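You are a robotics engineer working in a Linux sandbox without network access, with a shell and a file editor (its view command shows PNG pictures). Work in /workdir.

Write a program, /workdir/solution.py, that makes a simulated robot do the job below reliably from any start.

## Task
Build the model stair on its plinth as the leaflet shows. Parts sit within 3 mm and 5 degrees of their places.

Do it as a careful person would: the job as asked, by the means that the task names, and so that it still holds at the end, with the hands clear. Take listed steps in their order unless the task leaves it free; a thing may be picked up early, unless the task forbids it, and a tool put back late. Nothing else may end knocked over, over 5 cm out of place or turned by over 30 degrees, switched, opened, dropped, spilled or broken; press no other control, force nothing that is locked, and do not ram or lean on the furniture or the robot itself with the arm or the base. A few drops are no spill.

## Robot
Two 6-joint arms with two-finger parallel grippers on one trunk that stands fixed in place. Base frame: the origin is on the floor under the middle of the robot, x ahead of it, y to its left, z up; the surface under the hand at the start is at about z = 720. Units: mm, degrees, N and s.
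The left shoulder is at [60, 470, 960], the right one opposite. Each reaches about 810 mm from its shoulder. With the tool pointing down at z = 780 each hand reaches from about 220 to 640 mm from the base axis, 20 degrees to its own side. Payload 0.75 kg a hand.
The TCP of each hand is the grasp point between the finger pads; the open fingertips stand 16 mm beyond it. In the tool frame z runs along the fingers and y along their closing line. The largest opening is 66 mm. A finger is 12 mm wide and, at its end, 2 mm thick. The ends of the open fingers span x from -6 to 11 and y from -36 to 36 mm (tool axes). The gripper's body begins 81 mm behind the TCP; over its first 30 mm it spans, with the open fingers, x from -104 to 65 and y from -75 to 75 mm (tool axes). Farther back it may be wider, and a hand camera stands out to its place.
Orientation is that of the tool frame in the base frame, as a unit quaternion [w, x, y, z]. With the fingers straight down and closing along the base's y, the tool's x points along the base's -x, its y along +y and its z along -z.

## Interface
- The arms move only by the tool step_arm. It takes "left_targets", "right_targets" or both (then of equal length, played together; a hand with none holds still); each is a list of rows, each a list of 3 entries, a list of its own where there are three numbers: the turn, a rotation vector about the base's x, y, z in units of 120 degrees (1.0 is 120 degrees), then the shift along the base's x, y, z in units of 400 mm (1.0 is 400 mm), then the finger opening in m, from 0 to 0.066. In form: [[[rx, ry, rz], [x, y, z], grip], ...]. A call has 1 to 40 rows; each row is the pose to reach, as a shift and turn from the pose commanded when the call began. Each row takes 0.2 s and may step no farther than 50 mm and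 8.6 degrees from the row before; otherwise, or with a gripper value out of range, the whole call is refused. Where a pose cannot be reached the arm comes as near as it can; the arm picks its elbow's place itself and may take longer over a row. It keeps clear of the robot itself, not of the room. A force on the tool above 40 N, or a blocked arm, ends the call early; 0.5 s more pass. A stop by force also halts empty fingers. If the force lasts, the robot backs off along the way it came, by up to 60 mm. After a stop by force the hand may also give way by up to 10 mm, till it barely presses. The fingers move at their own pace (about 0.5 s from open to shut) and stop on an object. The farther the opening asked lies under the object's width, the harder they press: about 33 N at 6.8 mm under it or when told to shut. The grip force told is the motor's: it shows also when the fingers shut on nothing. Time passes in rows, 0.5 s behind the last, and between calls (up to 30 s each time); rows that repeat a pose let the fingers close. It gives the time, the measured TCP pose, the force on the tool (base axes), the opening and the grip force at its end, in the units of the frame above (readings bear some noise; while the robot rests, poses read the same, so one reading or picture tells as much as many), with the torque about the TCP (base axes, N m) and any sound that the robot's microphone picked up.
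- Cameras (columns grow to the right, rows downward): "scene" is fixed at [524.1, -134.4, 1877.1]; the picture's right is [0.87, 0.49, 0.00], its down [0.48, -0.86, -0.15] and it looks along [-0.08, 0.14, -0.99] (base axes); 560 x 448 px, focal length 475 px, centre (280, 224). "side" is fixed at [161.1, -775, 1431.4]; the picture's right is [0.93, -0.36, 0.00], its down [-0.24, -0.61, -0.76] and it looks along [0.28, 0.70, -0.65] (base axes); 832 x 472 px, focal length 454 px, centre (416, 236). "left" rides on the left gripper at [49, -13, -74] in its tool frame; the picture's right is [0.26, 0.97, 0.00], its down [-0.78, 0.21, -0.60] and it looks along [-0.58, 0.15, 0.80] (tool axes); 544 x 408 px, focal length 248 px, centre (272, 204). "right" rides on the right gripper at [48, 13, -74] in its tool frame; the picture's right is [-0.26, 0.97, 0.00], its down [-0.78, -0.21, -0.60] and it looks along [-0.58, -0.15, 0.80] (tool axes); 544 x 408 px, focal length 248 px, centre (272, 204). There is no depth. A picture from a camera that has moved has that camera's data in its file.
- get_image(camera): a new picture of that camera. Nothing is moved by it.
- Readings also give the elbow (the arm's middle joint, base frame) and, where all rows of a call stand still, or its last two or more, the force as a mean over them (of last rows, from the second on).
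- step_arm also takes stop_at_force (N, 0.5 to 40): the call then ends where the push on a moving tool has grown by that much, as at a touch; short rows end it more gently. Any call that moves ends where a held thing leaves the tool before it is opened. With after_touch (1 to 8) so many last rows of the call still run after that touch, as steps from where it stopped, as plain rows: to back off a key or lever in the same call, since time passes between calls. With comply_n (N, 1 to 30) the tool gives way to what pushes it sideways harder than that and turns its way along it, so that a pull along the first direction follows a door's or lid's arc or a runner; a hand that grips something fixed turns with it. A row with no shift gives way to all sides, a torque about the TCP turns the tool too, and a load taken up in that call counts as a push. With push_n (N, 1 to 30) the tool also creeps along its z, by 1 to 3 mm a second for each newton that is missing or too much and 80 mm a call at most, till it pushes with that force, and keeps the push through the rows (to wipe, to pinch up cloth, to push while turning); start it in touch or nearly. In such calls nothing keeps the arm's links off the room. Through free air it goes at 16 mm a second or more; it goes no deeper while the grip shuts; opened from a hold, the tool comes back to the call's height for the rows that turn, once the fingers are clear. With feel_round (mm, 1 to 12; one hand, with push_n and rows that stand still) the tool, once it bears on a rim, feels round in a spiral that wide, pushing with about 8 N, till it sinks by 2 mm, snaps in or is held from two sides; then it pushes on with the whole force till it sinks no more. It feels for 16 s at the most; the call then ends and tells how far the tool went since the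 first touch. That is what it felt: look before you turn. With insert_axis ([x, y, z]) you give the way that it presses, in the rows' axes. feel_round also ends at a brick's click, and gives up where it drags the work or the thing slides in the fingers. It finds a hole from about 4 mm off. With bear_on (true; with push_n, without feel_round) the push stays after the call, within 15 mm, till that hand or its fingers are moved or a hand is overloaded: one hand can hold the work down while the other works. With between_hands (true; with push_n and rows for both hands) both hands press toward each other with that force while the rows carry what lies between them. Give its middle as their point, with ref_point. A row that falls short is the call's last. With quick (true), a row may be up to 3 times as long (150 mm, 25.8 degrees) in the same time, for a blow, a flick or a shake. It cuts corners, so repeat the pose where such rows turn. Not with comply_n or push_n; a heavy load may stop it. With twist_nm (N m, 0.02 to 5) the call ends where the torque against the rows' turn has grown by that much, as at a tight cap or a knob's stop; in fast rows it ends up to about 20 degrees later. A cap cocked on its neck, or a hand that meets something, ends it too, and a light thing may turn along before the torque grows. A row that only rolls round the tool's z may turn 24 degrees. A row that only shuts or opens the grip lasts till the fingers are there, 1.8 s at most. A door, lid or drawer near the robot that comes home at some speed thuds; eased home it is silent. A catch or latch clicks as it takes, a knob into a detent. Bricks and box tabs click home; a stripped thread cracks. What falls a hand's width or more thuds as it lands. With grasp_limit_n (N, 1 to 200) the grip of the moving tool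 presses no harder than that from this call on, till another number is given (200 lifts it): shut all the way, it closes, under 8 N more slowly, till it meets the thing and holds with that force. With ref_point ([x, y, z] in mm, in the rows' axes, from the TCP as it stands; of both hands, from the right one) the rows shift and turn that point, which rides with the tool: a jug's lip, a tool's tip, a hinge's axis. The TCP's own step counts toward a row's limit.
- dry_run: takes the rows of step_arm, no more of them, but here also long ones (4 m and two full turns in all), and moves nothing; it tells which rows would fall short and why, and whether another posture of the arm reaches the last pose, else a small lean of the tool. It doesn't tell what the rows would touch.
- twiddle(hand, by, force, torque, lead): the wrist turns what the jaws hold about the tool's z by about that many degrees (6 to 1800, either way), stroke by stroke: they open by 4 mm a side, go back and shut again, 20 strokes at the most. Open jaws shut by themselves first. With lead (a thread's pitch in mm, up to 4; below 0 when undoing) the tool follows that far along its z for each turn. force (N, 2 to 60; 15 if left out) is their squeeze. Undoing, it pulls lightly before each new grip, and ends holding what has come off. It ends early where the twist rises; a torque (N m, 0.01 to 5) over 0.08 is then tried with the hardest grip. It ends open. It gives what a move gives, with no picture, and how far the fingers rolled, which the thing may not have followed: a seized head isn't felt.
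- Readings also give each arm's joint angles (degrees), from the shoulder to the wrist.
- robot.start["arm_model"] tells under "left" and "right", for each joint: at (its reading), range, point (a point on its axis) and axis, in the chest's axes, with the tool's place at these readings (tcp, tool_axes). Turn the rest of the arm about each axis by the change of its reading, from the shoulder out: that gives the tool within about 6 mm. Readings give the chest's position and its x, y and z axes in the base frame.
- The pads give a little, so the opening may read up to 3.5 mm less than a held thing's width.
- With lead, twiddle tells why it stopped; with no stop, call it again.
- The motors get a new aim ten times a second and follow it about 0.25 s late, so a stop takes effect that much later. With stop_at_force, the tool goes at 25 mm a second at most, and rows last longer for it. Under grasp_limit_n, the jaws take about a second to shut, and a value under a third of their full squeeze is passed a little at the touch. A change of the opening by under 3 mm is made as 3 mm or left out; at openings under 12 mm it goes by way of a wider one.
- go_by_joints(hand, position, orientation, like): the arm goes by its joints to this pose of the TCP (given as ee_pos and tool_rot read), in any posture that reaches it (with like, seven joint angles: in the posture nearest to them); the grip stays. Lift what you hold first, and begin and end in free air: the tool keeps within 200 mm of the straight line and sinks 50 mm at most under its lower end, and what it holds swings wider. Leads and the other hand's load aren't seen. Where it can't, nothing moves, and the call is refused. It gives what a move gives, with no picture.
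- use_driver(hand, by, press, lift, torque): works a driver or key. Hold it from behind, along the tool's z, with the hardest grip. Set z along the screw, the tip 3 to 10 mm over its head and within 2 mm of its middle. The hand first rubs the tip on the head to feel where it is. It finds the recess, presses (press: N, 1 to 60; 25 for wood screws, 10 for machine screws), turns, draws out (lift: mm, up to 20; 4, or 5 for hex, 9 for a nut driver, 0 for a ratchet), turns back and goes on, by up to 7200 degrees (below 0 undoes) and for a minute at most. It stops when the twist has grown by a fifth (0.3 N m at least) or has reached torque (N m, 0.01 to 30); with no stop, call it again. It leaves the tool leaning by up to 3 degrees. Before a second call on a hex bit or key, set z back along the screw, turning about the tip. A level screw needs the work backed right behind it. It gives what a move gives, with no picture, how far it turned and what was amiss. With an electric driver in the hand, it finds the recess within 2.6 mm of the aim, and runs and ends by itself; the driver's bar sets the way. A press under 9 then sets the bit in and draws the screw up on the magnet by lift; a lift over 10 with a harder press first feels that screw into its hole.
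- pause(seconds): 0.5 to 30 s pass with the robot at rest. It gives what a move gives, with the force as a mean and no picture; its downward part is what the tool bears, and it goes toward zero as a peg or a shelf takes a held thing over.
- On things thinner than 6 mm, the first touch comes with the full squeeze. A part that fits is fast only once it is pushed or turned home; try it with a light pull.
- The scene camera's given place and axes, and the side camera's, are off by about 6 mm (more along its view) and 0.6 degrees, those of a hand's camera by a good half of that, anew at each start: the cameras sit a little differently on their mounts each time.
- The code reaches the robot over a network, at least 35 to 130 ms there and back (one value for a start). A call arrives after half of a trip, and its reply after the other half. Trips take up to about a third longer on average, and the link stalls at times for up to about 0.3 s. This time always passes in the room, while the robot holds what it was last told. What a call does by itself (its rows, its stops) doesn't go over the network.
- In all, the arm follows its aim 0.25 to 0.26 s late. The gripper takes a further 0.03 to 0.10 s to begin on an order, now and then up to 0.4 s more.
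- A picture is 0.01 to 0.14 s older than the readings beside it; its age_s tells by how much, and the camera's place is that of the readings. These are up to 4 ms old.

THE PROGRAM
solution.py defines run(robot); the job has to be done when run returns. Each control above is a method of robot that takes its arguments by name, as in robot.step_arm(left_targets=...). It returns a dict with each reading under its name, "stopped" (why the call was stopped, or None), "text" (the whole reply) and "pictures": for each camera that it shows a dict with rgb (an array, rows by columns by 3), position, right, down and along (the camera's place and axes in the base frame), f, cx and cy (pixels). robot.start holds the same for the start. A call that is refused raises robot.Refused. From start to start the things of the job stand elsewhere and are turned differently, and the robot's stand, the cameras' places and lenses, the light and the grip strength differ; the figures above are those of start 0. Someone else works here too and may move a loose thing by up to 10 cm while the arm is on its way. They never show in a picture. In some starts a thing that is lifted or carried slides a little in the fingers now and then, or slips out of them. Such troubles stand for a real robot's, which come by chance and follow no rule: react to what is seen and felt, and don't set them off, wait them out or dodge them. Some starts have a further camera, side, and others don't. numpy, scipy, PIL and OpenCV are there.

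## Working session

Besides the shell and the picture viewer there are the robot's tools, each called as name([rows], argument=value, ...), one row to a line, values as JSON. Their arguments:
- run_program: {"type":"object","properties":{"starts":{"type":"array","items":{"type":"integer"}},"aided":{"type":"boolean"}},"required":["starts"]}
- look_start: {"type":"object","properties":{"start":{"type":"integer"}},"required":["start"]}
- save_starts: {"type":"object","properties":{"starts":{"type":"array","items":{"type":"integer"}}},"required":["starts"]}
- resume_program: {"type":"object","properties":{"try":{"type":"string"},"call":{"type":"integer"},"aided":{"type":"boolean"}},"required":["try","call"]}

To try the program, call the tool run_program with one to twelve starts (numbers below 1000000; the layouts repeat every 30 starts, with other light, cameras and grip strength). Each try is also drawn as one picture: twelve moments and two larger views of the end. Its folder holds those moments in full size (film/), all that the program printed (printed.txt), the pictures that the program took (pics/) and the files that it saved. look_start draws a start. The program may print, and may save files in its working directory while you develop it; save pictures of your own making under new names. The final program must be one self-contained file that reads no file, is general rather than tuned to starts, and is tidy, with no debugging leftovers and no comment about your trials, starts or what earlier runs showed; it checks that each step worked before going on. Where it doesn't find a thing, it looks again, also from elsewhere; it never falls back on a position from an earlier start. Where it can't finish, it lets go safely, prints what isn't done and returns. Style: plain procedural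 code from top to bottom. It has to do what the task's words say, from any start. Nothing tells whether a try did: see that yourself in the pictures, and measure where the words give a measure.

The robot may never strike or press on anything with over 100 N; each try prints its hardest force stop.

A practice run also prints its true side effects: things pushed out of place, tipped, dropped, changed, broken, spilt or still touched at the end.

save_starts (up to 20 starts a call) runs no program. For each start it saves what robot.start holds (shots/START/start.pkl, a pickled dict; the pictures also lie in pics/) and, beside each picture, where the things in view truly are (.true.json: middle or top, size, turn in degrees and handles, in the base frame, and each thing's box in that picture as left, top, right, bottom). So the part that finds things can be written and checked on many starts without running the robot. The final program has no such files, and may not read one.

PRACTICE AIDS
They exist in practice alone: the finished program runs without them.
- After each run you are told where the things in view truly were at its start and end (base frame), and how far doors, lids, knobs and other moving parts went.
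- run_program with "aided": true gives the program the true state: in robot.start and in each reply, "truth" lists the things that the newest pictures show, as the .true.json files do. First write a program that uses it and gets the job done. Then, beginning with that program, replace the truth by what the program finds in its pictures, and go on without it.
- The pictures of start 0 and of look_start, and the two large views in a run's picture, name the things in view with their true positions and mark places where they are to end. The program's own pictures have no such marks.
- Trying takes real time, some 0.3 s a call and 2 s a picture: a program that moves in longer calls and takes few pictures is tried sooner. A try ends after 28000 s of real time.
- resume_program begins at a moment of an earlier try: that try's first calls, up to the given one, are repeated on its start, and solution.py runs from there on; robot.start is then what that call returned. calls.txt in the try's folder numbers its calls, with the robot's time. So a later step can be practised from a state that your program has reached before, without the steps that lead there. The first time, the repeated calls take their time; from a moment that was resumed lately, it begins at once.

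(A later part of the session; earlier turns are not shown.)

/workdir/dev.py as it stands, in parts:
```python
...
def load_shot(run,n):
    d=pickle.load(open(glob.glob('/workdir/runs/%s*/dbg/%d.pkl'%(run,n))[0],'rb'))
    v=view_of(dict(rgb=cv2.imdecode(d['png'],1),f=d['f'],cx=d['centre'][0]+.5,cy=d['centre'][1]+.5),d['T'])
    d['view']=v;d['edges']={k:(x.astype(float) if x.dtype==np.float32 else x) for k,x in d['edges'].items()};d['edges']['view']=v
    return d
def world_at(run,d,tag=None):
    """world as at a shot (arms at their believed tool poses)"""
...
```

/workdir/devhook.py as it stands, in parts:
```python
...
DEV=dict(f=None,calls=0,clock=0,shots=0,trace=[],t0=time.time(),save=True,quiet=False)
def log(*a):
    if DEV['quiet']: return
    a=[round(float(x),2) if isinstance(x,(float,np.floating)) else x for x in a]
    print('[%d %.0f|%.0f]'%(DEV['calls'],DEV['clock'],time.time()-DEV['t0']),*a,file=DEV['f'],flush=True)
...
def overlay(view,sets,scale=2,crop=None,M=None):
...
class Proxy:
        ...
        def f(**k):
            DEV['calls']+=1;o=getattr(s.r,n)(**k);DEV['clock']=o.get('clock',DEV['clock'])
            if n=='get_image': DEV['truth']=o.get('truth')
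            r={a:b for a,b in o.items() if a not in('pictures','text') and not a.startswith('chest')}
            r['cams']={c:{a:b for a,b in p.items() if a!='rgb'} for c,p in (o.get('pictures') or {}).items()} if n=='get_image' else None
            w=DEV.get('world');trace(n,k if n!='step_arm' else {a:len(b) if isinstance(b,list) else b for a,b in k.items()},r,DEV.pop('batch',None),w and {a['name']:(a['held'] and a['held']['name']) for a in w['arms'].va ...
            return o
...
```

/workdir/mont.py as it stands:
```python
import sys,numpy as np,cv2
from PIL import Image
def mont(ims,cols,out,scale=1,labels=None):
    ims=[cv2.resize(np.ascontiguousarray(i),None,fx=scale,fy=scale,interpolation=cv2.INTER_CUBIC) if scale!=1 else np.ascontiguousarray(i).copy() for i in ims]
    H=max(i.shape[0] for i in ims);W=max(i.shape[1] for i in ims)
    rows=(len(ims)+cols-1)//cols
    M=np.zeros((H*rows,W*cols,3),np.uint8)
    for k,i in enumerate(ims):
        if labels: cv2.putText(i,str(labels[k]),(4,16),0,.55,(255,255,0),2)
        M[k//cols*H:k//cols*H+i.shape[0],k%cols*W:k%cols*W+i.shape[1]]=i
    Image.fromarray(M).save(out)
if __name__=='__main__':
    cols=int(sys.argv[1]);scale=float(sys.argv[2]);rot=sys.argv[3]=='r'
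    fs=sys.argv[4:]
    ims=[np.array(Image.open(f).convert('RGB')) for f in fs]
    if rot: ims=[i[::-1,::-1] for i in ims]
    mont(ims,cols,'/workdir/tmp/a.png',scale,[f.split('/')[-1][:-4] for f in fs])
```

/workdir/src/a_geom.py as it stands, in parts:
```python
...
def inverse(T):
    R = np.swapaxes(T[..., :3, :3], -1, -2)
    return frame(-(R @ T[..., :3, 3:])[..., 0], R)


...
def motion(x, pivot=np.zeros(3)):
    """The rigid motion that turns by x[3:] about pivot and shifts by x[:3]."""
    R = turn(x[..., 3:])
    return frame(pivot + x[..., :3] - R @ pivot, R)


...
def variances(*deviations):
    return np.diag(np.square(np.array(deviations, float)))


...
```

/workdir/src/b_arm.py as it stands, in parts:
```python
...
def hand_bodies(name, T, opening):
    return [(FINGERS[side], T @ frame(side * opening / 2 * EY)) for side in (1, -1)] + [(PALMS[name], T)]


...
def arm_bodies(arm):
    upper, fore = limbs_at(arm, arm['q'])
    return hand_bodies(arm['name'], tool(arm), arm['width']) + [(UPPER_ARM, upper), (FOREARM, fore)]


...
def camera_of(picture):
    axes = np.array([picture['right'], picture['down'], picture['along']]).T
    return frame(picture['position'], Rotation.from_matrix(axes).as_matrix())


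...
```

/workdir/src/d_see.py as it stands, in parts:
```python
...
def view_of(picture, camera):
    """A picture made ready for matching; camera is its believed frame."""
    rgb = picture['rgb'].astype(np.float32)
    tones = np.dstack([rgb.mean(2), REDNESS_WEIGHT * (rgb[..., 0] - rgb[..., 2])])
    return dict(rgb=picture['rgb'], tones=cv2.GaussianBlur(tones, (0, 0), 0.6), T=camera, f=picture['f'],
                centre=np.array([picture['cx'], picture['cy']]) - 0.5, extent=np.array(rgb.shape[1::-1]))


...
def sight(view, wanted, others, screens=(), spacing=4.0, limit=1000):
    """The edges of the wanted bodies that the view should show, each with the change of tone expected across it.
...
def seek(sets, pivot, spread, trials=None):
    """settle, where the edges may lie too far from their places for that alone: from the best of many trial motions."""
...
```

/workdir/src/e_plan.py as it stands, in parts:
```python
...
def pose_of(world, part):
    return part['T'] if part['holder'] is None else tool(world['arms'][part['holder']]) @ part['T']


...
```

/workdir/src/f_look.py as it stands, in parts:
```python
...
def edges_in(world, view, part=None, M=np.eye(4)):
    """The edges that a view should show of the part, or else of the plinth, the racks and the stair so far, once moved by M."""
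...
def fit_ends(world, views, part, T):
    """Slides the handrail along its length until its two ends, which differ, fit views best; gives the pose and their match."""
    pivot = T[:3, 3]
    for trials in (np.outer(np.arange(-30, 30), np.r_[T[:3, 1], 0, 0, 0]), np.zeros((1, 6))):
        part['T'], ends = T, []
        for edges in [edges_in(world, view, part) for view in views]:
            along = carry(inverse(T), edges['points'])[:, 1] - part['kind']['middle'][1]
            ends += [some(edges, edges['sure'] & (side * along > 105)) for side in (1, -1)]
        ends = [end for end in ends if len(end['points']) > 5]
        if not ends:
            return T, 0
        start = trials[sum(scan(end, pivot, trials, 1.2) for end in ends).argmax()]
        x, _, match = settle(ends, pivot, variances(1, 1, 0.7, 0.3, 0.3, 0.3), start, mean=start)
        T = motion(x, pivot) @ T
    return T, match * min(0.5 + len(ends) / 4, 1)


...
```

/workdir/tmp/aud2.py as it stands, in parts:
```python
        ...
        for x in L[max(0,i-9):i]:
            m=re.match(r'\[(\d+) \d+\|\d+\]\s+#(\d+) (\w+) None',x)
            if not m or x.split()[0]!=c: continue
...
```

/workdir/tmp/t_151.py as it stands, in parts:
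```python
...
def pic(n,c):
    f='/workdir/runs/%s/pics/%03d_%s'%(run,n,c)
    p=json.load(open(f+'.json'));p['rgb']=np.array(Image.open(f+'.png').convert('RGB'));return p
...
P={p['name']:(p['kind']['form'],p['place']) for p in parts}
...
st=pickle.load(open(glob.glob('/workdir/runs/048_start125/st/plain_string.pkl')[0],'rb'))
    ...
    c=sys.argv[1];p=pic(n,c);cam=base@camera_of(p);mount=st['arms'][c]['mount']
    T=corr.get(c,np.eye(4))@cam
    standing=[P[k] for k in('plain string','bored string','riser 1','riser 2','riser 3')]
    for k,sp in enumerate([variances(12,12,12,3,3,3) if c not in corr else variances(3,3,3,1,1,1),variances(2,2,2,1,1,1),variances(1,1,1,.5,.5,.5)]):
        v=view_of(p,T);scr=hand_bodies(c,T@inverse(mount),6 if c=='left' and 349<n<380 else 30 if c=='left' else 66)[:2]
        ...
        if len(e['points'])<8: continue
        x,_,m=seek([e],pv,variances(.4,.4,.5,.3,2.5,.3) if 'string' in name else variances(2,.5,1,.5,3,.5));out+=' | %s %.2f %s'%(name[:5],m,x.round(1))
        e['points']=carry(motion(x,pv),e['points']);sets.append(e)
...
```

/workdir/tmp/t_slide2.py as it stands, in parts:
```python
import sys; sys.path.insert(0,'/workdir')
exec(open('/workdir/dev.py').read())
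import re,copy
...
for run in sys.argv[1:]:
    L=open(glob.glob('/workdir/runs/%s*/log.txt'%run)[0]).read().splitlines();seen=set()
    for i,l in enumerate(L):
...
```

View /workdir/tmp/a.png

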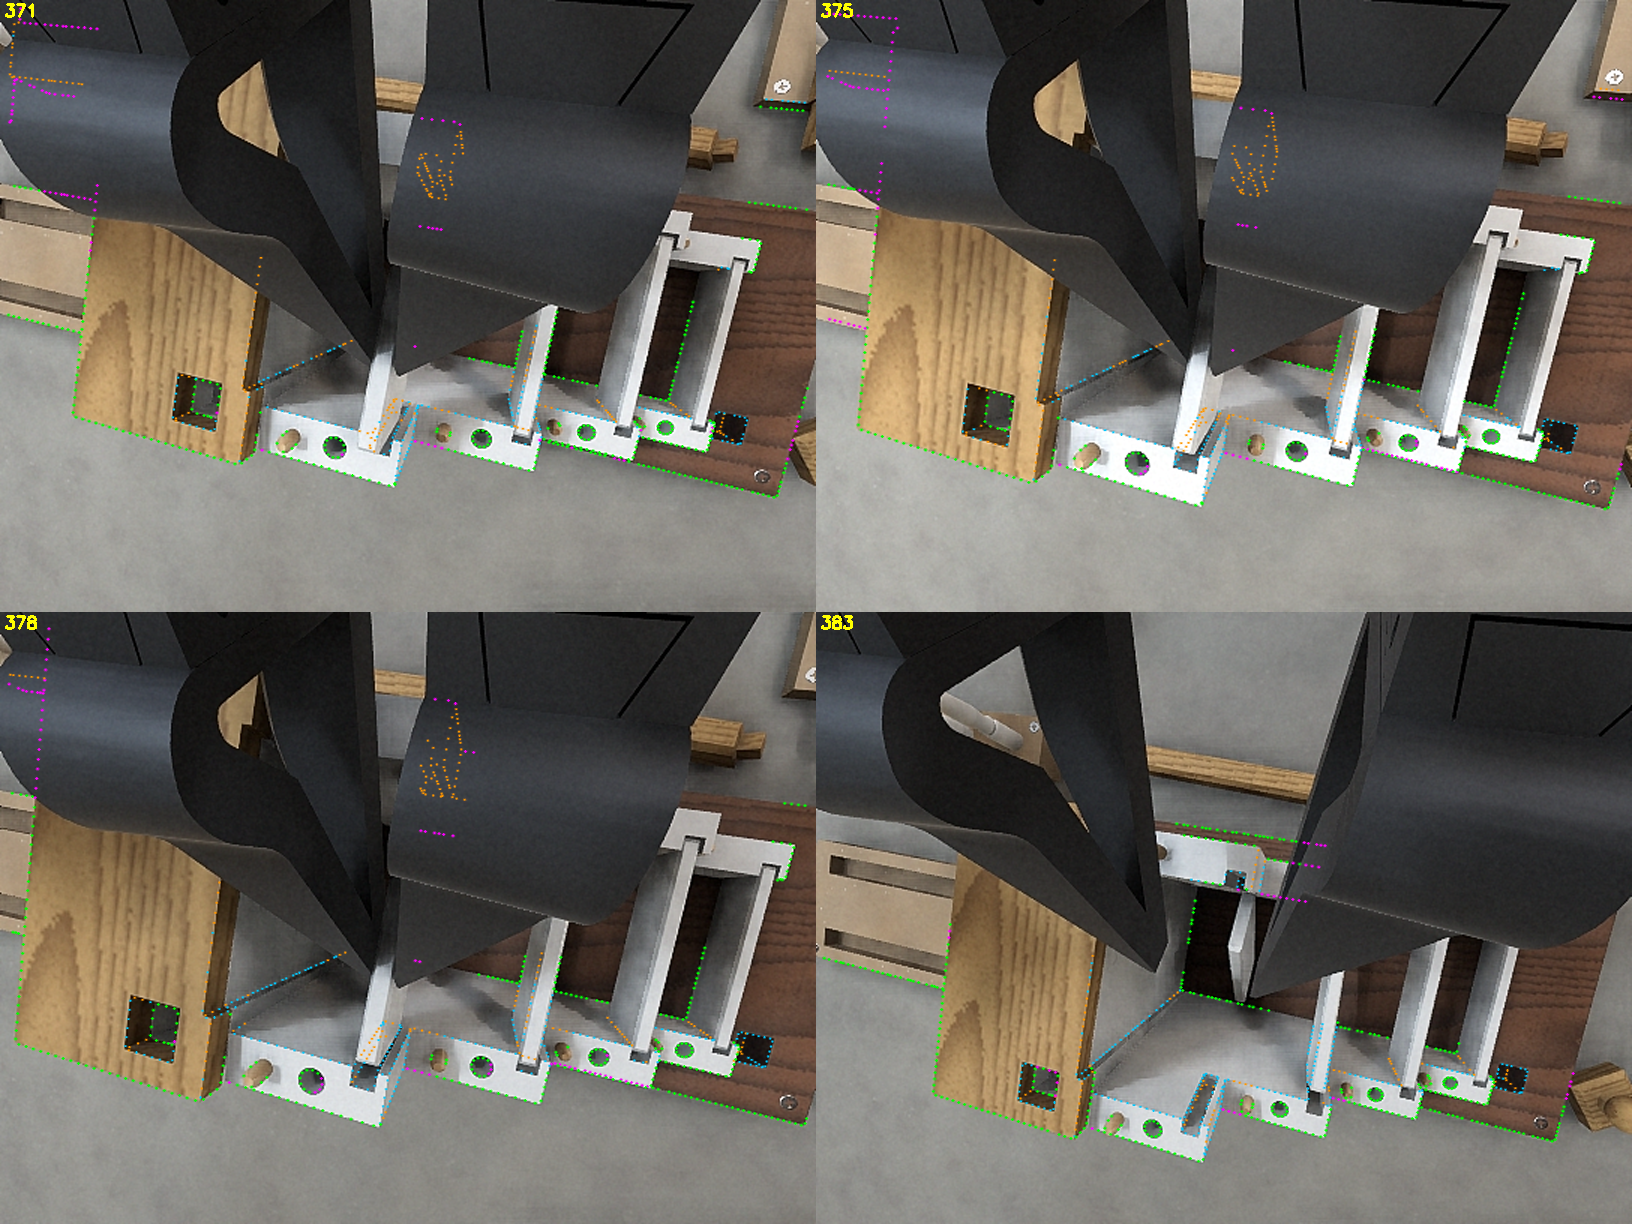

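```bash
cd /workdir && cat > tmp/t_lean.py <<'EOF'
import sys; sys.path.insert(0,'/workdir')
exec(open('/workdir/dev.py').read())
import re
DEV['quiet']=True
for run in sys.argv[1:]:
    L=open(glob.glob('/workdir/runs/%s*/log.txt'%run)[0]).read().splitlines();out=run+'\n'
    for i,l in enumerate(L):
        m=re.search(r'PUT (bored string|riser \d|tread 1)',l)
        if not m: continue
        ns=[int(k.group(1)) for k in (re.search(r'#(\d+) (\w+) None',x) for x in L[max(0,i-6):i]) if k][-2:]
        out+='  %-13s'%m.group(1)
        for n in ns:
            d=load_shot(run,n);world=world_at(run,d,'handrail');arm=world['arms'][d['who']]
            for p in world['parts']:
                if p['name']==m.group(1): p.update(done=True,T=p['place'])
            v=dict(d['view'],arm=arm,T=inverse(d['M'])@d['T'])
            standing=[(p['kind']['form'],p['T']) for p in world['parts'] if p['done']];scr=[b for a in world['arms'].values() for b in arm_bodies(a)[:2 if a is arm else 5]]
            scr+=[(p['kind']['form'],pose_of(world,p)) for p in world['parts'] if not p['done'] and p['T'] is not None]
            e=sight(v,world['fixed'],standing,scr);pv=e['points'].mean(0)
            x,_,mm=seek([e],pv,variances(1,1,1,.5,.5,.5));v['T']=inverse(motion(x,pv))@v['T'];out+=' | %s %.2f'%(d['who'][0],mm)
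            for p in world['parts'][:2]:
                e=edges_in(world,v,p)
                if e['weight'].sum()<12: out+='     -     ';continue
                x,c,mm=seek([e],p['place'][:3,3],variances(.3,.3,.4,.2,2,.2));out+=' %5.1f(%.1f)'%(x[4],mm)
        out+='\n'
    print(out,flush=True)
EOF
(OMP_NUM_THREADS=1 python3 tmp/t_lean.py 046_start96 046_start97 046_start98 046_start99 046_start101 046_start102 > tmp/s1.txt 2>&1 & OMP_NUM_THREADS=1 python3 tmp/t_lean.py 046_start103 046_start107 046_start109 046_start110 046_start116 046_start119 > tmp/s2.txt 2>&1; wait; cat tmp/s1.txt tmp/s2.txt | grep -v '^$')
cd runs/050_start151/pics && python3 /workdir/mont.py 3 1 r 326_left.png 331_left.png 334_left.png 339_left.png 342_left.png 347_left.png
```

```text
046_start96
  bored string  | l 0.82  -0.2(0.8)  -0.0(0.9) | r 0.71  -0.1(0.8)   0.1(0.8)
  riser 1       | l 0.74   0.0(0.9)   0.2(0.8) | r 0.71   0.1(0.8)   0.0(0.7)
  riser 2       | l 0.80  -0.1(0.9)   0.3(0.9) | r 0.59  -0.0(0.8)   0.1(0.7)
  riser 3       | l 0.85   0.1(0.9)   0.3(0.9) | r 0.67  -0.1(0.6)   0.1(0.8)
  riser 4       | l 0.83   0.1(1.0)   0.1(0.9) | r 0.70  -0.1(0.8)   0.1(0.7)
  tread 1       | l 0.84     -        0.1(0.8) | r 0.67   0.1(0.7)  -0.3(0.6)
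046_start97
  bored string  | r 0.71   0.1(0.9)  -0.0(0.9) | l 0.73   0.1(1.0)  -0.1(0.9)
  riser 1       | l 0.82   0.3(0.9)   0.3(0.7) | r 0.81  -0.0(0.9)  -0.2(0.8)
  riser 2       | r 0.80   0.1(1.1)   0.2(0.8) | l 0.83   0.1(0.9)   0.2(0.8)
  riser 3       | r 0.84  -0.2(1.0)   0.1(0.8) | l 0.79   0.1(0.9)   0.0(0.8)
  riser 4       | r 0.77  -0.1(1.0)  -0.2(0.8) | l 0.82   0.1(0.9)   0.1(0.8)
  tread 1       | r 0.77   0.6(0.9)   0.1(0.8) | l 0.83  -0.3(0.7)  -0.1(0.8)
046_start98
  bored string  | r 0.69   0.0(0.9)  -0.1(0.9) | l 0.76  -0.2(0.9)  -0.1(0.9)
  riser 1       | l 0.79   0.3(1.0)   0.1(0.8) | r 0.73   0.2(0.8)   0.3(0.9)
  riser 2       | l 0.75  -0.1(0.9)   0.0(0.8) | r 0.73  -0.1(0.7)  -0.1(0.8)
  riser 3       | l 0.69  -0.3(0.8)  -0.2(0.8) | r 0.73   0.0(0.8)   0.0(0.8)
  riser 4       | r 0.66  -0.3(0.9)  -0.1(0.8) | l 0.72   0.1(0.8)   0.1(0.9)
  tread 1       | l 0.79   0.9(0.7)   0.9(0.7) | r 0.68  -0.0(0.8)   0.1(0.9)
046_start99
  bored string  | l 0.79  -0.0(1.0)   0.0(0.9) | r 0.77   0.1(0.9)   0.1(0.9)
  riser 1       | l 0.70  -0.2(0.9)   0.0(0.8) | r 0.79  -0.1(0.7)  -0.3(0.7)
  riser 2       | l 0.77  -0.2(1.0)  -0.0(0.7) | r 0.71  -0.0(0.7)   0.1(0.7)
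  riser 3       | l 0.76  -0.1(1.0)  -0.0(0.8) | r 0.72  -0.3(0.9)  -0.2(0.9)
  riser 4       | l 0.78   0.0(1.0)  -0.1(0.8) | r 0.78  -0.1(0.8)  -0.1(0.9)
  tread 1       | l 0.82   0.4(0.7)   0.4(0.8) | r 0.72  -0.2(0.9)   0.3(0.9)
046_start101
  bored string  | r 0.61   0.0(0.9)   0.0(0.7) | l 0.76   0.1(0.9)   0.1(0.8)
  riser 1       | l 0.70   0.2(0.8)   0.4(0.8) | r 0.70  -0.1(0.6)   0.1(0.7)
  riser 2       | l 0.79   0.3(0.9)   0.3(0.8) | r 0.56   0.2(0.8)  -0.4(0.8)
  riser 3       | l 0.75   0.2(0.8)   0.0(0.9) | r 0.65  -0.2(0.8)  -0.4(0.8)
  riser 4       | r 0.55  -0.3(0.9)  -0.1(0.8) | l 0.74  -0.1(0.9)   0.1(0.8)
  tread 1       | r 0.61   0.8(0.6)     -      | l 0.73  -0.2(0.9)   0.1(0.8)
046_start102
  bored string  | r 0.80   0.0(0.9)   0.0(0.9) | l 0.84   0.0(1.0)   0.2(0.8)
  riser 1       | l 0.80   0.3(1.1)   0.0(0.7) | r 0.82  -0.0(1.0)  -0.1(0.9)
  riser 2       | l 0.80   0.1(1.1)   0.1(0.8) | r 0.80   0.0(0.7)  -0.0(0.9)
  riser 3       | l 0.76   0.1(1.0)  -0.1(0.8) | r 0.76  -0.2(1.0)  -0.1(0.9)
  riser 4       | r 0.79  -0.0(1.0)  -0.1(0.8) | l 0.75   0.2(0.9)   0.2(0.9)
  tread 1       | l 0.81   0.6(0.7)   0.6(0.6) | r 0.80   0.0(0.9)   0.2(1.0)
046_start103
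  bored string  | r 0.71  -0.0(1.0)  -0.0(0.8) | l 0.80   0.1(1.1)   0.0(0.9)
  riser 1       | l 0.76   0.3(0.8)   0.3(0.9) | r 0.86  -0.0(0.9)   0.1(0.8)
  riser 2       | l 0.81  -0.0(1.1)   0.1(0.8) | r 0.68  -0.1(0.9)  -0.1(1.0)
  riser 3       | l 0.78  -0.1(0.8)  -0.0(0.9) | r 0.75  -0.1(0.9)  -0.1(0.9)
  riser 4       | r 0.84  -0.0(1.0)  -0.0(0.9) | l 0.80   0.0(0.9)   0.0(0.9)
  tread 1       | r 0.73   0.1(0.8)     -      | l 0.81  -0.5(0.9)  -0.1(0.8)
046_start107
  bored string  | r 0.84  -0.1(1.0)  -0.0(0.8) | l 0.80   0.1(1.0)   0.1(0.8)
  riser 1       | l 0.76   0.2(0.9)  -0.2(0.8) | r 0.85   0.3(0.9)   0.3(0.5)
  riser 2       | l 0.81  -0.1(0.9)   0.2(0.9) | r 0.84  -0.0(1.0)   0.1(0.9)
  riser 3       | l 0.85   0.0(0.9)   0.2(0.9) | r 0.79  -0.0(1.0)  -0.1(0.9)
  riser 4       | l 0.77  -0.1(1.0)  -0.1(0.9) | r 0.81  -0.1(0.9)  -0.1(0.9)
  tread 1       | l 0.80   0.5(0.8)   0.6(0.8) | r 0.81  -0.1(1.0)  -0.1(1.0)
046_start109
  bored string  | l 0.68   0.1(1.0)  -0.1(0.9) | r 0.79   0.1(0.8)   0.2(0.8)
  riser 1       | l 0.65  -0.1(0.9)   0.2(0.9) | r 0.77   0.2(0.9)   0.4(0.8)
  riser 2       | l 0.78   0.0(0.9)   0.2(0.8) | r 0.78  -0.1(0.9)  -0.3(0.6)
  riser 3       | l 0.81   0.1(0.9)   0.1(0.8) | r 0.76   0.0(0.7)  -0.1(0.8)
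  riser 4       | l 0.78   0.3(0.9)   0.1(0.8) | r 0.76  -0.1(0.9)  -0.2(0.9)
  tread 1       | l 0.77   0.7(0.7)   0.2(0.7) | r 0.74  -0.3(0.9)  -0.1(0.9)
046_start110
  bored string  | r 0.74  -0.3(0.9)  -0.0(0.8) | l 0.70  -0.0(0.9)  -0.0(0.8)
  riser 1       | l 0.72   0.1(0.8)   0.2(0.6) | r 0.79  -0.0(1.0)  -0.1(0.7)
  riser 2       | l 0.75  -0.1(0.9)   0.2(0.8) | r 0.81  -0.1(1.0)  -0.0(0.9)
  riser 3       | l 0.77  -0.1(0.8)   0.3(0.8) | r 0.76  -0.0(0.9)   0.0(0.9)
  riser 4       | l 0.71   0.1(0.6)   0.0(0.8) | r 0.77  -0.1(0.9)   0.0(0.9)
  tread 1       | r 0.77   0.4(0.8)     -      | l 0.71  -0.0(0.9)   0.2(0.7)
046_start116
  bored string  | r 0.66  -0.2(0.8)  -0.1(0.8) | l 0.78  -0.1(0.9)  -0.0(0.9)
  riser 1       | l 0.74  -0.1(0.9)   0.7(0.9) | r 0.72  -0.0(0.8)   0.5(0.6)
  riser 2       | l 0.77  -0.0(0.9)   0.0(0.8) | r 0.74   0.0(0.7)   0.0(0.7)
  riser 3       | l 0.75   0.0(1.0)   0.1(0.8) | r 0.78  -0.0(0.8)   0.0(0.8)
  riser 4       | l 0.78   0.1(0.8)   0.0(0.9) | r 0.67  -0.1(0.8)   0.0(0.8)
  tread 1       | l 0.76   0.0(0.7)   0.2(0.8) | r 0.73   0.1(0.7)   0.2(0.9)
046_start119
  bored string  | l 0.75  -0.0(1.0)   0.1(0.9) | r 0.75  -0.1(0.8)   0.1(0.8)
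  riser 1       | l 0.80  -0.1(0.9)   0.3(0.9) | r 0.69  -0.0(0.7)   0.2(0.7)
  riser 2       | l 0.85  -0.1(0.9)   0.3(0.9) | r 0.71  -0.6(0.9)  -0.2(0.6)
  riser 3       | l 0.85  -0.4(0.9)   0.0(0.8) | r 0.72  -0.2(0.7)   0.1(0.8)
  riser 4       | l 0.84   0.1(1.0)   0.0(0.9) | r 0.72  -0.1(0.7)  -0.1(0.8)
  tread 1       | l 0.77   0.0(0.8)     -      | r 0.70   0.1(0.9)  -0.0(0.7)
```

View /workdir/tmp/a.png

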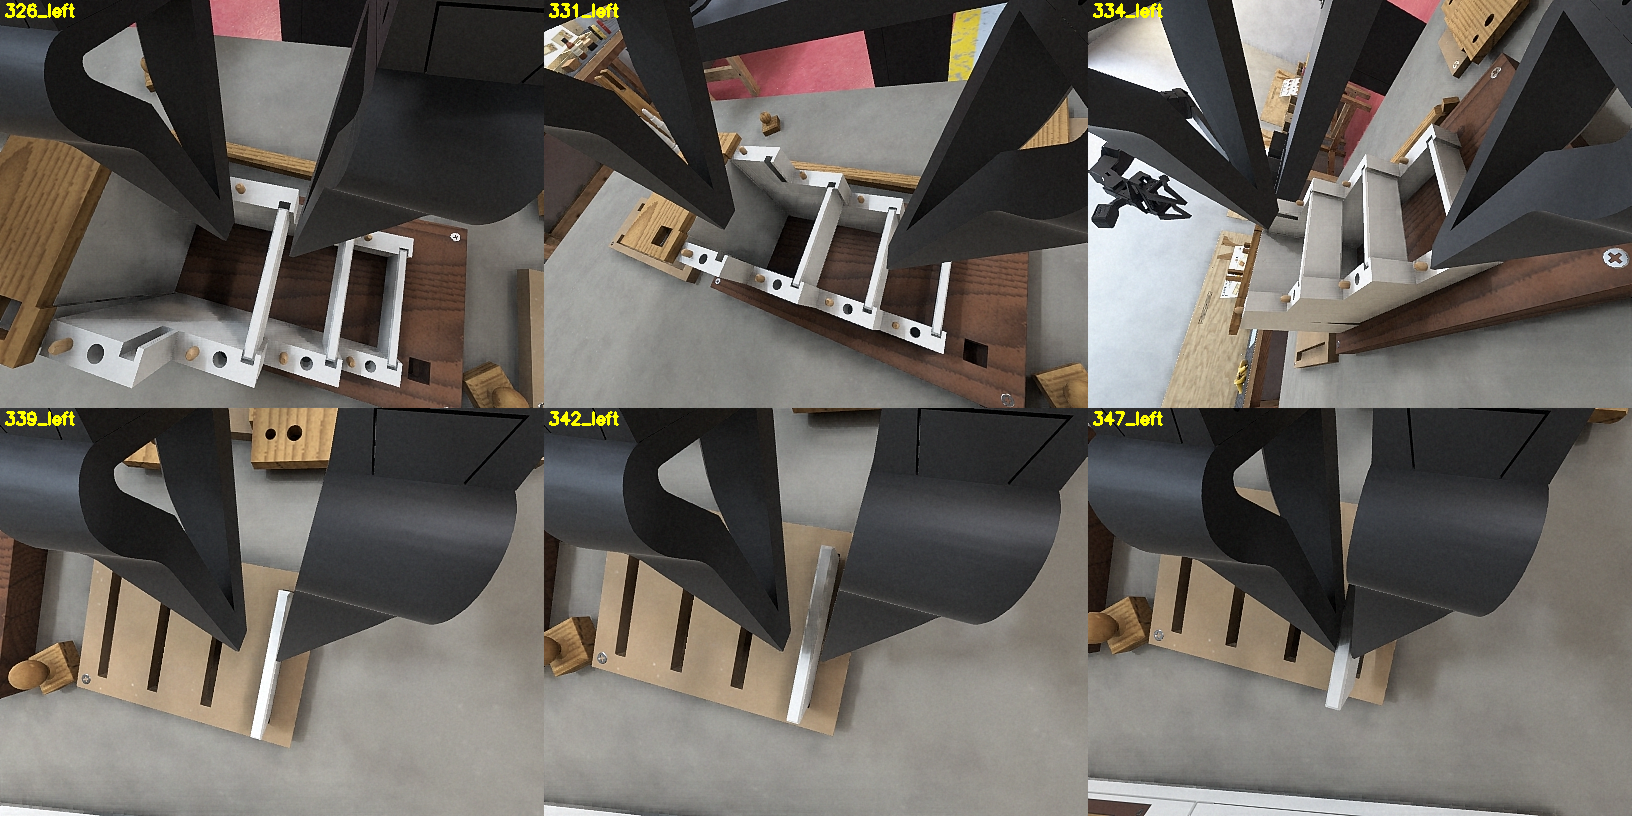

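```bash
cd /workdir && sed -i 's/corr.get(c,np.eye(4))@cam/cam/; s/ if c not in corr else variances(3,3,3,1,1,1)//' tmp/t_151.py && OMP_NUM_THREADS=1 python3 tmp/t_151.py left 173 242 284 302 305 309 312 315 318 323 331 334; cd runs/050_start151/pics && python3 - <<'EOF'
import sys; sys.path.insert(0,'/workdir')
from mont import *
fs='284_left 309_left 312_left 315_left 318_left 323_left'.split()
ims=[np.array(Image.open(f+'.png').convert('RGB'))[::-1,::-1][130:408,60:500] for f in fs]
mont(ims,3,'/workdir/tmp/a.png',1.4,fs)
EOF
```

```text
173 fixed 0.64 tool [ 46.3  27.3 131.7] | bored 0.94 [-0.  -0.  -0.  -0.   0.   0.1] | plain 0.84 [-0.   0.2 -0.2 -0.1 -0.   0. ] | riser 0.11 [ 0.5 -0.1  0.2  0.   0.3 -0. ]
242 fixed 0.76 tool [-5.2 77.6 96.1] | bored 0.57 [ 0.   0.3  0.1 -0.1  0.  -0. ] | plain 1.00 [ 0.1  0.3 -0.  -0.1  0.1  0. ] | riser 0.03 [ 0.  -0.   0.2 -0.  -0.  -0. ]
284 fixed 0.80 tool [ -9.2  33.1 125.5] | bored 0.65 [ 0.1  0.4  0.2 -0.1  0.2 -0. ] | plain 0.95 [ 0.1  0.4  0.2 -0.1  0.  -0.1] | riser 0.10 [-0.4 -0.1  0.  -0.  -0.3  0. ]
302 fixed 0.65 tool [ -3.5   1.7 155.3] | bored 0.81 [ 0.1  0.4  0.1 -0.1  0.1 -0.1] | plain 0.18 [-0.1 -0.1  0.1  0.1 -0.3  0.1] | riser 0.16 [ 0.6 -0.5  0.3  0.2 -0.3 -0.1]
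305 fixed 0.65 tool [ -3.5  -0.3 149.1] | bored 0.80 [ 0.1  0.4  0.1 -0.1  0.1 -0.2] | plain 0.20 [-0.  -0.1  0.   0.   0.1 -0. ] | riser 0.11 [ 0.6 -0.7  0.5  0.2 -0.7 -0.2]
309 fixed 0.69 tool [ -3.8   0.5 128.8] | bored 0.79 [ 0.2  0.2  0.1 -0.  -0.1 -0.1] | plain 0.09 [ 0.  -0.  -0.  -0.  -0.2 -0. ] | riser 0.09 [-0.   0.6 -0.3 -0.2  1.3  0.2]
312 fixed 0.74 tool [ -3.9   0.5 120.4] | bored 0.77 [ 0.2  0.3  0.  -0.  -0.  -0.1] | plain 0.07 [-0.  0. -0. -0.  0.  0.] | riser 0.27 [-0.1 -1.1  0.5 -0.2 -1.1 -0.3]
315 fixed 0.74 tool [ -3.8   1.2 110.2] | bored 0.77 [ 0.1  0.4  0.1 -0.1 -0.1 -0.1] | plain 0.10 [-0.  -0.   0.   0.  -0.3 -0. ] | riser 0.55 [ 0.3  0.3 -0.2  0.3 -1.1 -0.1]
318 fixed 0.65 tool [ -3.6   0.5 105.3] | bored 0.74 [0.  0.4 0.6 0.  1.  0.1] | plain 0.08 [ 0.   0.  -0.  -0.   1.3  0. ] | riser 0.52 [-0.3  0.5 -0.4 -0.1 -0.8 -0.1]
323 fixed 0.62 tool [-21.8  -1.  151.4] | bored 0.76 [ 0.   0.5  0.5 -0.   1.  -0. ] | plain 0.80 [-0.   0.3 -0.  -0.2 -1.2 -0. ] | riser 0.96 [ 0.5  0.5 -0.2  0.3 -0.7 -0.2]
331 fixed 0.64 tool [ 14.4  37.  182.9] | bored 0.93 [-0.  -0.   0.3  0.  -0.2  0. ] | plain 0.71 [ 0.   0.4 -0.3 -0.3 -1.4 -0. ] | riser 0.90 [ 0.1  0.1 -0.6 -0.2 -2.1 -0.1]
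334 fixed 0.70 tool [ 49.1  96.8 103.8] | bored 0.84 [-0.  -0.1  0.5 -0.   2.2  0.1] | plain 0.85 [-0.1  0.   0.2  0.  -0.1  0. ] | riser 1.41 [ 0.  -0.1  0.9 -0.   0.4 -0. ]
```

View /workdir/tmp/a.png

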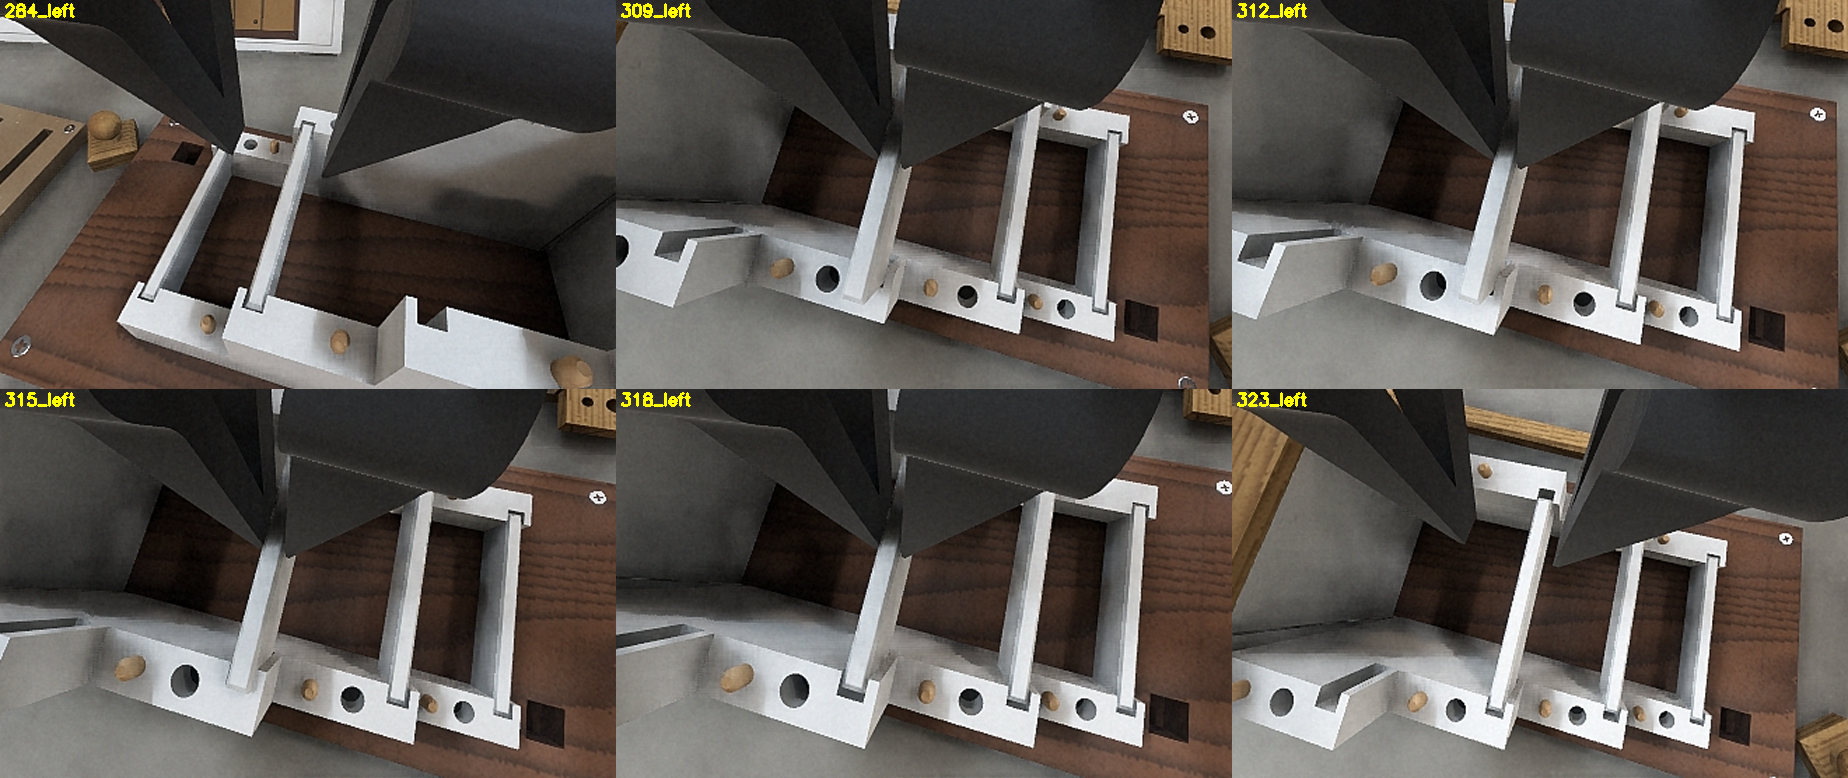

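```bash
cd /workdir && python3 - <<'EOF'
import glob,re,collections
rows=[]
for f in sorted(glob.glob('runs/04[3-9]*/log.txt')):
    L=open(f).read().splitlines();last=None
    for l in L:
        if '  lower ' in l: last=l
        m=re.search(r'PUT (riser \d) (\S+) \[(.*)\]',l)
        if m and last:
            h=float(re.search(r' h (\S+)',last).group(1));off=[float(v) for v in m.group(3).split()]
            F=[float(v) for v in re.search(r'F \[(.*)\]',last).group(1).replace(',',' ').split()]
            rows.append((f.split('/')[1],m.group(1),h,float(m.group(2)),off,F));last=None
print(len(rows))
for lo,hi in((-9,0),(0,1),(1,2.5),(2.5,5),(5,20)):
    r=[x for x in rows if lo<=x[2]<hi]
    print(lo,hi,len(r),collections.Counter(x[1] for x in r),'bad',[(x[0],x[1],x[2],x[3],x[4]) for x in r if x[3]<.5 or abs(x[4][2])>1.2])
import numpy as np
print(np.percentile([x[3] for x in rows],[0,1,5,25,50]))
EOF
grep -n "def place_costs" -A26 src/e_plan.py; grep -n "def way_out" -A12 src/e_plan.py
```

```text
89
-9 0 20 Counter({'riser 1': 8, 'riser 4': 6, 'riser 3': 4, 'riser 2': 2}) bad []
0 1 44 Counter({'riser 3': 14, 'riser 2': 12, 'riser 1': 9, 'riser 4': 9}) bad []
1 2.5 16 Counter({'riser 4': 7, 'riser 2': 4, 'riser 1': 4, 'riser 3': 1}) bad []
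2.5 5 6 Counter({'riser 2': 3, 'riser 3': 2, 'riser 1': 1}) bad [('049_start148', 'riser 3', 3.95, 0.0, [0.0, 0.0, 0.0, 0.0, 0.0, 0.0])]
5 20 3 Counter({'riser 3': 2, 'riser 2': 1}) bad []
[0.   0.66 0.85 0.91 0.95]
145:def place_costs(world, arm, part, grasps, widths, leniency=0):
146-    """For each grasp the cost of setting the part into its place, and the way that is best for it."""
147-    table = [extra + stance_costs(world, arm, part, grasps, widths, [part['place'] @ pose for pose in poses], 7, leniency)
148-             for extra, poses in part['kind']['ways']]
149-    hidden = np.clip(1 - carry(inverse(grasps), part['kind']['feet'][0])[:, 0] / 15, 0, 1)
150-    propped = part['kind']['dropped'] * np.abs(grasps[:, 2, 1])
151-    return np.min(table, 0) + 3.5 * part['kind']['slim'] * hidden + 30 * propped, np.argmin(table, 0)
152-
153-
154-def pick_costs(world, arm, part, leniency):
155-    """For each grasp the cost of picking the part up with it, and how the hand comes at the part for that.
156-
157-    A narrow part that lies awkwardly is taken with the hand leaning over; the fingers tip it straight as they shut."""
158-    kind, poses = part['kind'], way_out(world, part)
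159-    up, widths, table, reaches = (part['T'] @ kind['grasps'])[:, 2, :3], kind['widths'], [], []
160-    for lean in (0, *kind['leans']):
161-        if lean == 0 or (not part['racked'] and np.min(table) > 2 + abs(lean) / 4):
162-            reach = kind['grasps'] @ motion(np.c_[up * widths[:, None] * abs(lean) / 120, lean * np.cross(EY, up)], PINCH)
163-            costs = stance_costs(world, arm, part, reach, widths, poses, 10 - 1.7 * leniency, leniency)
164-            for side in (1, -1) if lean else ():
165-                tips = carry(reach, (PAD, 0, 14)) + side * reach[:, :3, 1] * (widths[:, None] / 2 - 2)
166-                costs[depth_in(kind['form'], tips) < -1] = np.inf
167-            table.append(costs + kind['costs'] + abs(lean) / 4 * (1 + (widths / 40) ** 4))
168-            reaches.append(reach)
169-    return np.min(table, 0), np.array(reaches)[np.argmin(table, 0), np.arange(len(up))]
170-
171-
130:def way_out(world, part):
131-    """Poses through which a part is lifted from where it stands, the highest first."""
132-    rises = np.array([70, 50, 35, 25])
133-    free = room(carry(frame(np.outer(rises, EZ)) @ part['T'], part['kind']['skin']), 0, things(world, part), 14)
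134-    top = rises[np.flatnonzero(free >= free.max() - 1)[-1]]
135-    return [frame(rise * EZ) @ part['T'] for rise in (top, 12, 0)]
136-
137-
138-def by_family(kind, costs):
139-    """For each grasp the least cost among those that the part's symmetry makes the same, and which of them has it."""
140-    table = costs.reshape(-1, kind['families'])
141-    best = table.argmin(0) * kind['families'] + np.arange(kind['families'])
142-    return np.tile(table.min(0), len(table)), np.tile(best, len(table))
```

```bash
cd /workdir && python3 - <<'EOF'
import glob,re,collections
import numpy as np
by=collections.defaultdict(list)
for f in sorted(glob.glob('runs/04[0-6]*/log.txt')):
    L=open(f).read().splitlines();seq=[];name=None
    for l in L+['STATE']:
        m=re.search(r'PUT ([a-z ]+\d?) (\S+) \[(.*)\]',l)
        if m:
            if name and m.group(1)!=name: by[name].append((f.split('/')[1],seq));seq=[]
            name=m.group(1);off=np.array([float(v) for v in m.group(3).split()]);seq.append((float(m.group(2)),round(float(np.linalg.norm(off[:3])),1),round(float(np.linalg.norm(off[3:])),1)))
        elif ('STATE' in l or 'PLAN' in l or 'RESEAT' in l or 'AMISS' in l) and seq: by[name].append((f.split('/')[1],seq));seq=[];name=None
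for k,v in by.items():
    print(k,len(v),np.percentile([s[0][0] for _,s in v],[0,10,50]).round(2),[(r,s) for r,s in v if len(s)>1])
EOF
cat > tmp/t_151b.py <<'EOF'
exec(open('/workdir/tmp/t_151.py').read().split('for n in map')[0])
for n,c in((383,'left'),(384,'right'),(387,'right'),(390,'right'),(391,'left'),(392,'right')):
    p=pic(n,c);T=base@camera_of(p);mount=st['arms'][c]['mount']
    standing=[P[k] for k in('plain string','bored string','riser 1','riser 2','riser 3')]
    for k,sp in enumerate([variances(12,12,12,3,3,3),variances(2,2,2,1,1,1),variances(1,1,1,.5,.5,.5)]):
        v=view_of(p,T);scr=hand_bodies(c,T@inverse(mount),26 if c=='left' else 66)[:2]
        e=sight(v,fixed+standing,[],scr);pv=e['points'].mean(0)
        x,_,m=seek([e],pv,sp);T=inverse(motion(x,pv))@T
    v=view_of(p,T);f,T0=P['riser 4'];e=sight(v,[(f,T0)],fixed+standing,scr,3)
    if len(e['points']): x,_,mm=seek([e],T0[:3,3],variances(.6,.6,1,.7,.7,.7));print(n,'standing %.2f'%m,'weight',e['weight'].sum(),'sure',e['sure'].sum(),'match %.2f'%mm,x)
    ims.append(overlay(v,[e],1.1)[::-1,::-1]);lab.append(n)
mont(ims,3,'/workdir/tmp/a.png',1,lab)
EOF
OMP_NUM_THREADS=1 python3 tmp/t_151b.py
```

```text
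plain string 35 [0.   0.77 0.85] [('046_start119', [(0.0, 0.0, 0.0), (0.89, 0.3, 0.1)])]
bored string 34 [0.71 0.78 0.86] []
riser 1 32 [0.85 0.92 0.98] []
riser 2 32 [0.87 0.89 0.93] []
riser 3 32 [0.75 0.85 0.91] []
riser 4 32 [0.84 0.9  0.99] []
tread 1 32 [0.59 0.71 0.78] []
tread 2 33 [0.   0.67 0.73] [('046_start99', [(0.0, 0.0, 0.0), (0.69, 0.6, 0.7)])]
tread 3 33 [0.   0.67 0.73] [('046_start103', [(0.0, 0.0, 0.0), (0.79, 0.6, 0.1)])]
tread 4 35 [0.   0.61 0.7 ] [('040_start55', [(0.7, 1.2, 2.2), (0.77, 0.5, 0.3)]), ('041_start35', [(0.58, 4.4, 7.6), (0.61, 5.6, 4.9), (0.6, 4.4, 11.4)]), ('045_start100', [(0.0, 0.0, 0.0), (0.72, 0.6, 0.3)]), ('046_start119', [(0.57, 5.7, 10.1), (0.79, 7.3, 4.2), (0.62, 6.9, 12.7)])]
short post 32 [0.58 0.62 0.69] []
tall post 32 [0.59 0.67 0.74] []
spindle 1 33 [0.   0.61 0.75] [('045_start92', [(0.0, 0.0, 0.0), (0.73, 0.3, 0.1)])]
spindle 2 33 [0.   0.55 0.7 ] [('045_start92', [(0.49, 0.3, 0.1), (0.55, 0.3, 0.1)]), ('045_start92', [(0.0, 0.0, 0.0), (0.52, 0.1, 0.1)])]
spindle 3 32 [0.46 0.55 0.66] [('041_start93', [(0.46, 0.1, 0.1), (0.78, 0.3, 0.1)]), ('045_start92', [(0.46, 0.3, 0.0), (0.38, 0.0, 0.0), (0.66, 0.3, 0.3)])]
spindle 4 32 [0.54 0.63 0.69] []
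handrail 32 [0.54 0.59 0.65] [('040_start27', [(0.69, 0.7, 4.1), (0.6, 0.2, 0.3)])]
lower cap 32 [0.48 0.57 0.66] [('040_start52', [(0.48, 0.4, 0.1), (0.65, 0.4, 0.0)]), ('045_start100', [(0.5, 0.3, 0.4), (0.47, 0.9, 0.1)])]
upper cap 32 [0.44 0.55 0.64] [('040_start52', [(0.44, 0.7, 0.1), (0.68, 0.3, 0.1)]), ('040_start53', [(0.69, 2.0, 11.7), (0.42, 0.0, 0.0), (0.67, 7.2, 11.4)])]
383 standing 0.47 weight 56.75 sure 38 match 0.19 [ 0.21  0.77 -0.25  0.23  0.03 -0.25]
384 standing 0.54 weight 35.5 sure 28 match 0.26 [-0.    0.26  1.25 -0.04 -0.39  0.22]
387 standing 0.51 weight 18.0 sure 0 match 0.05 [ 0.    0.09 -0.26 -0.   -0.04 -0.04]
390 standing 0.45 weight 48.25 sure 32 match 0.70 [-0.    0.04  0.03  0.07 -0.39  0.35]
392 standing 0.46 weight 49.5 sure 33 match 0.70 [-0.    0.04  0.    0.09 -0.36  0.32]
```

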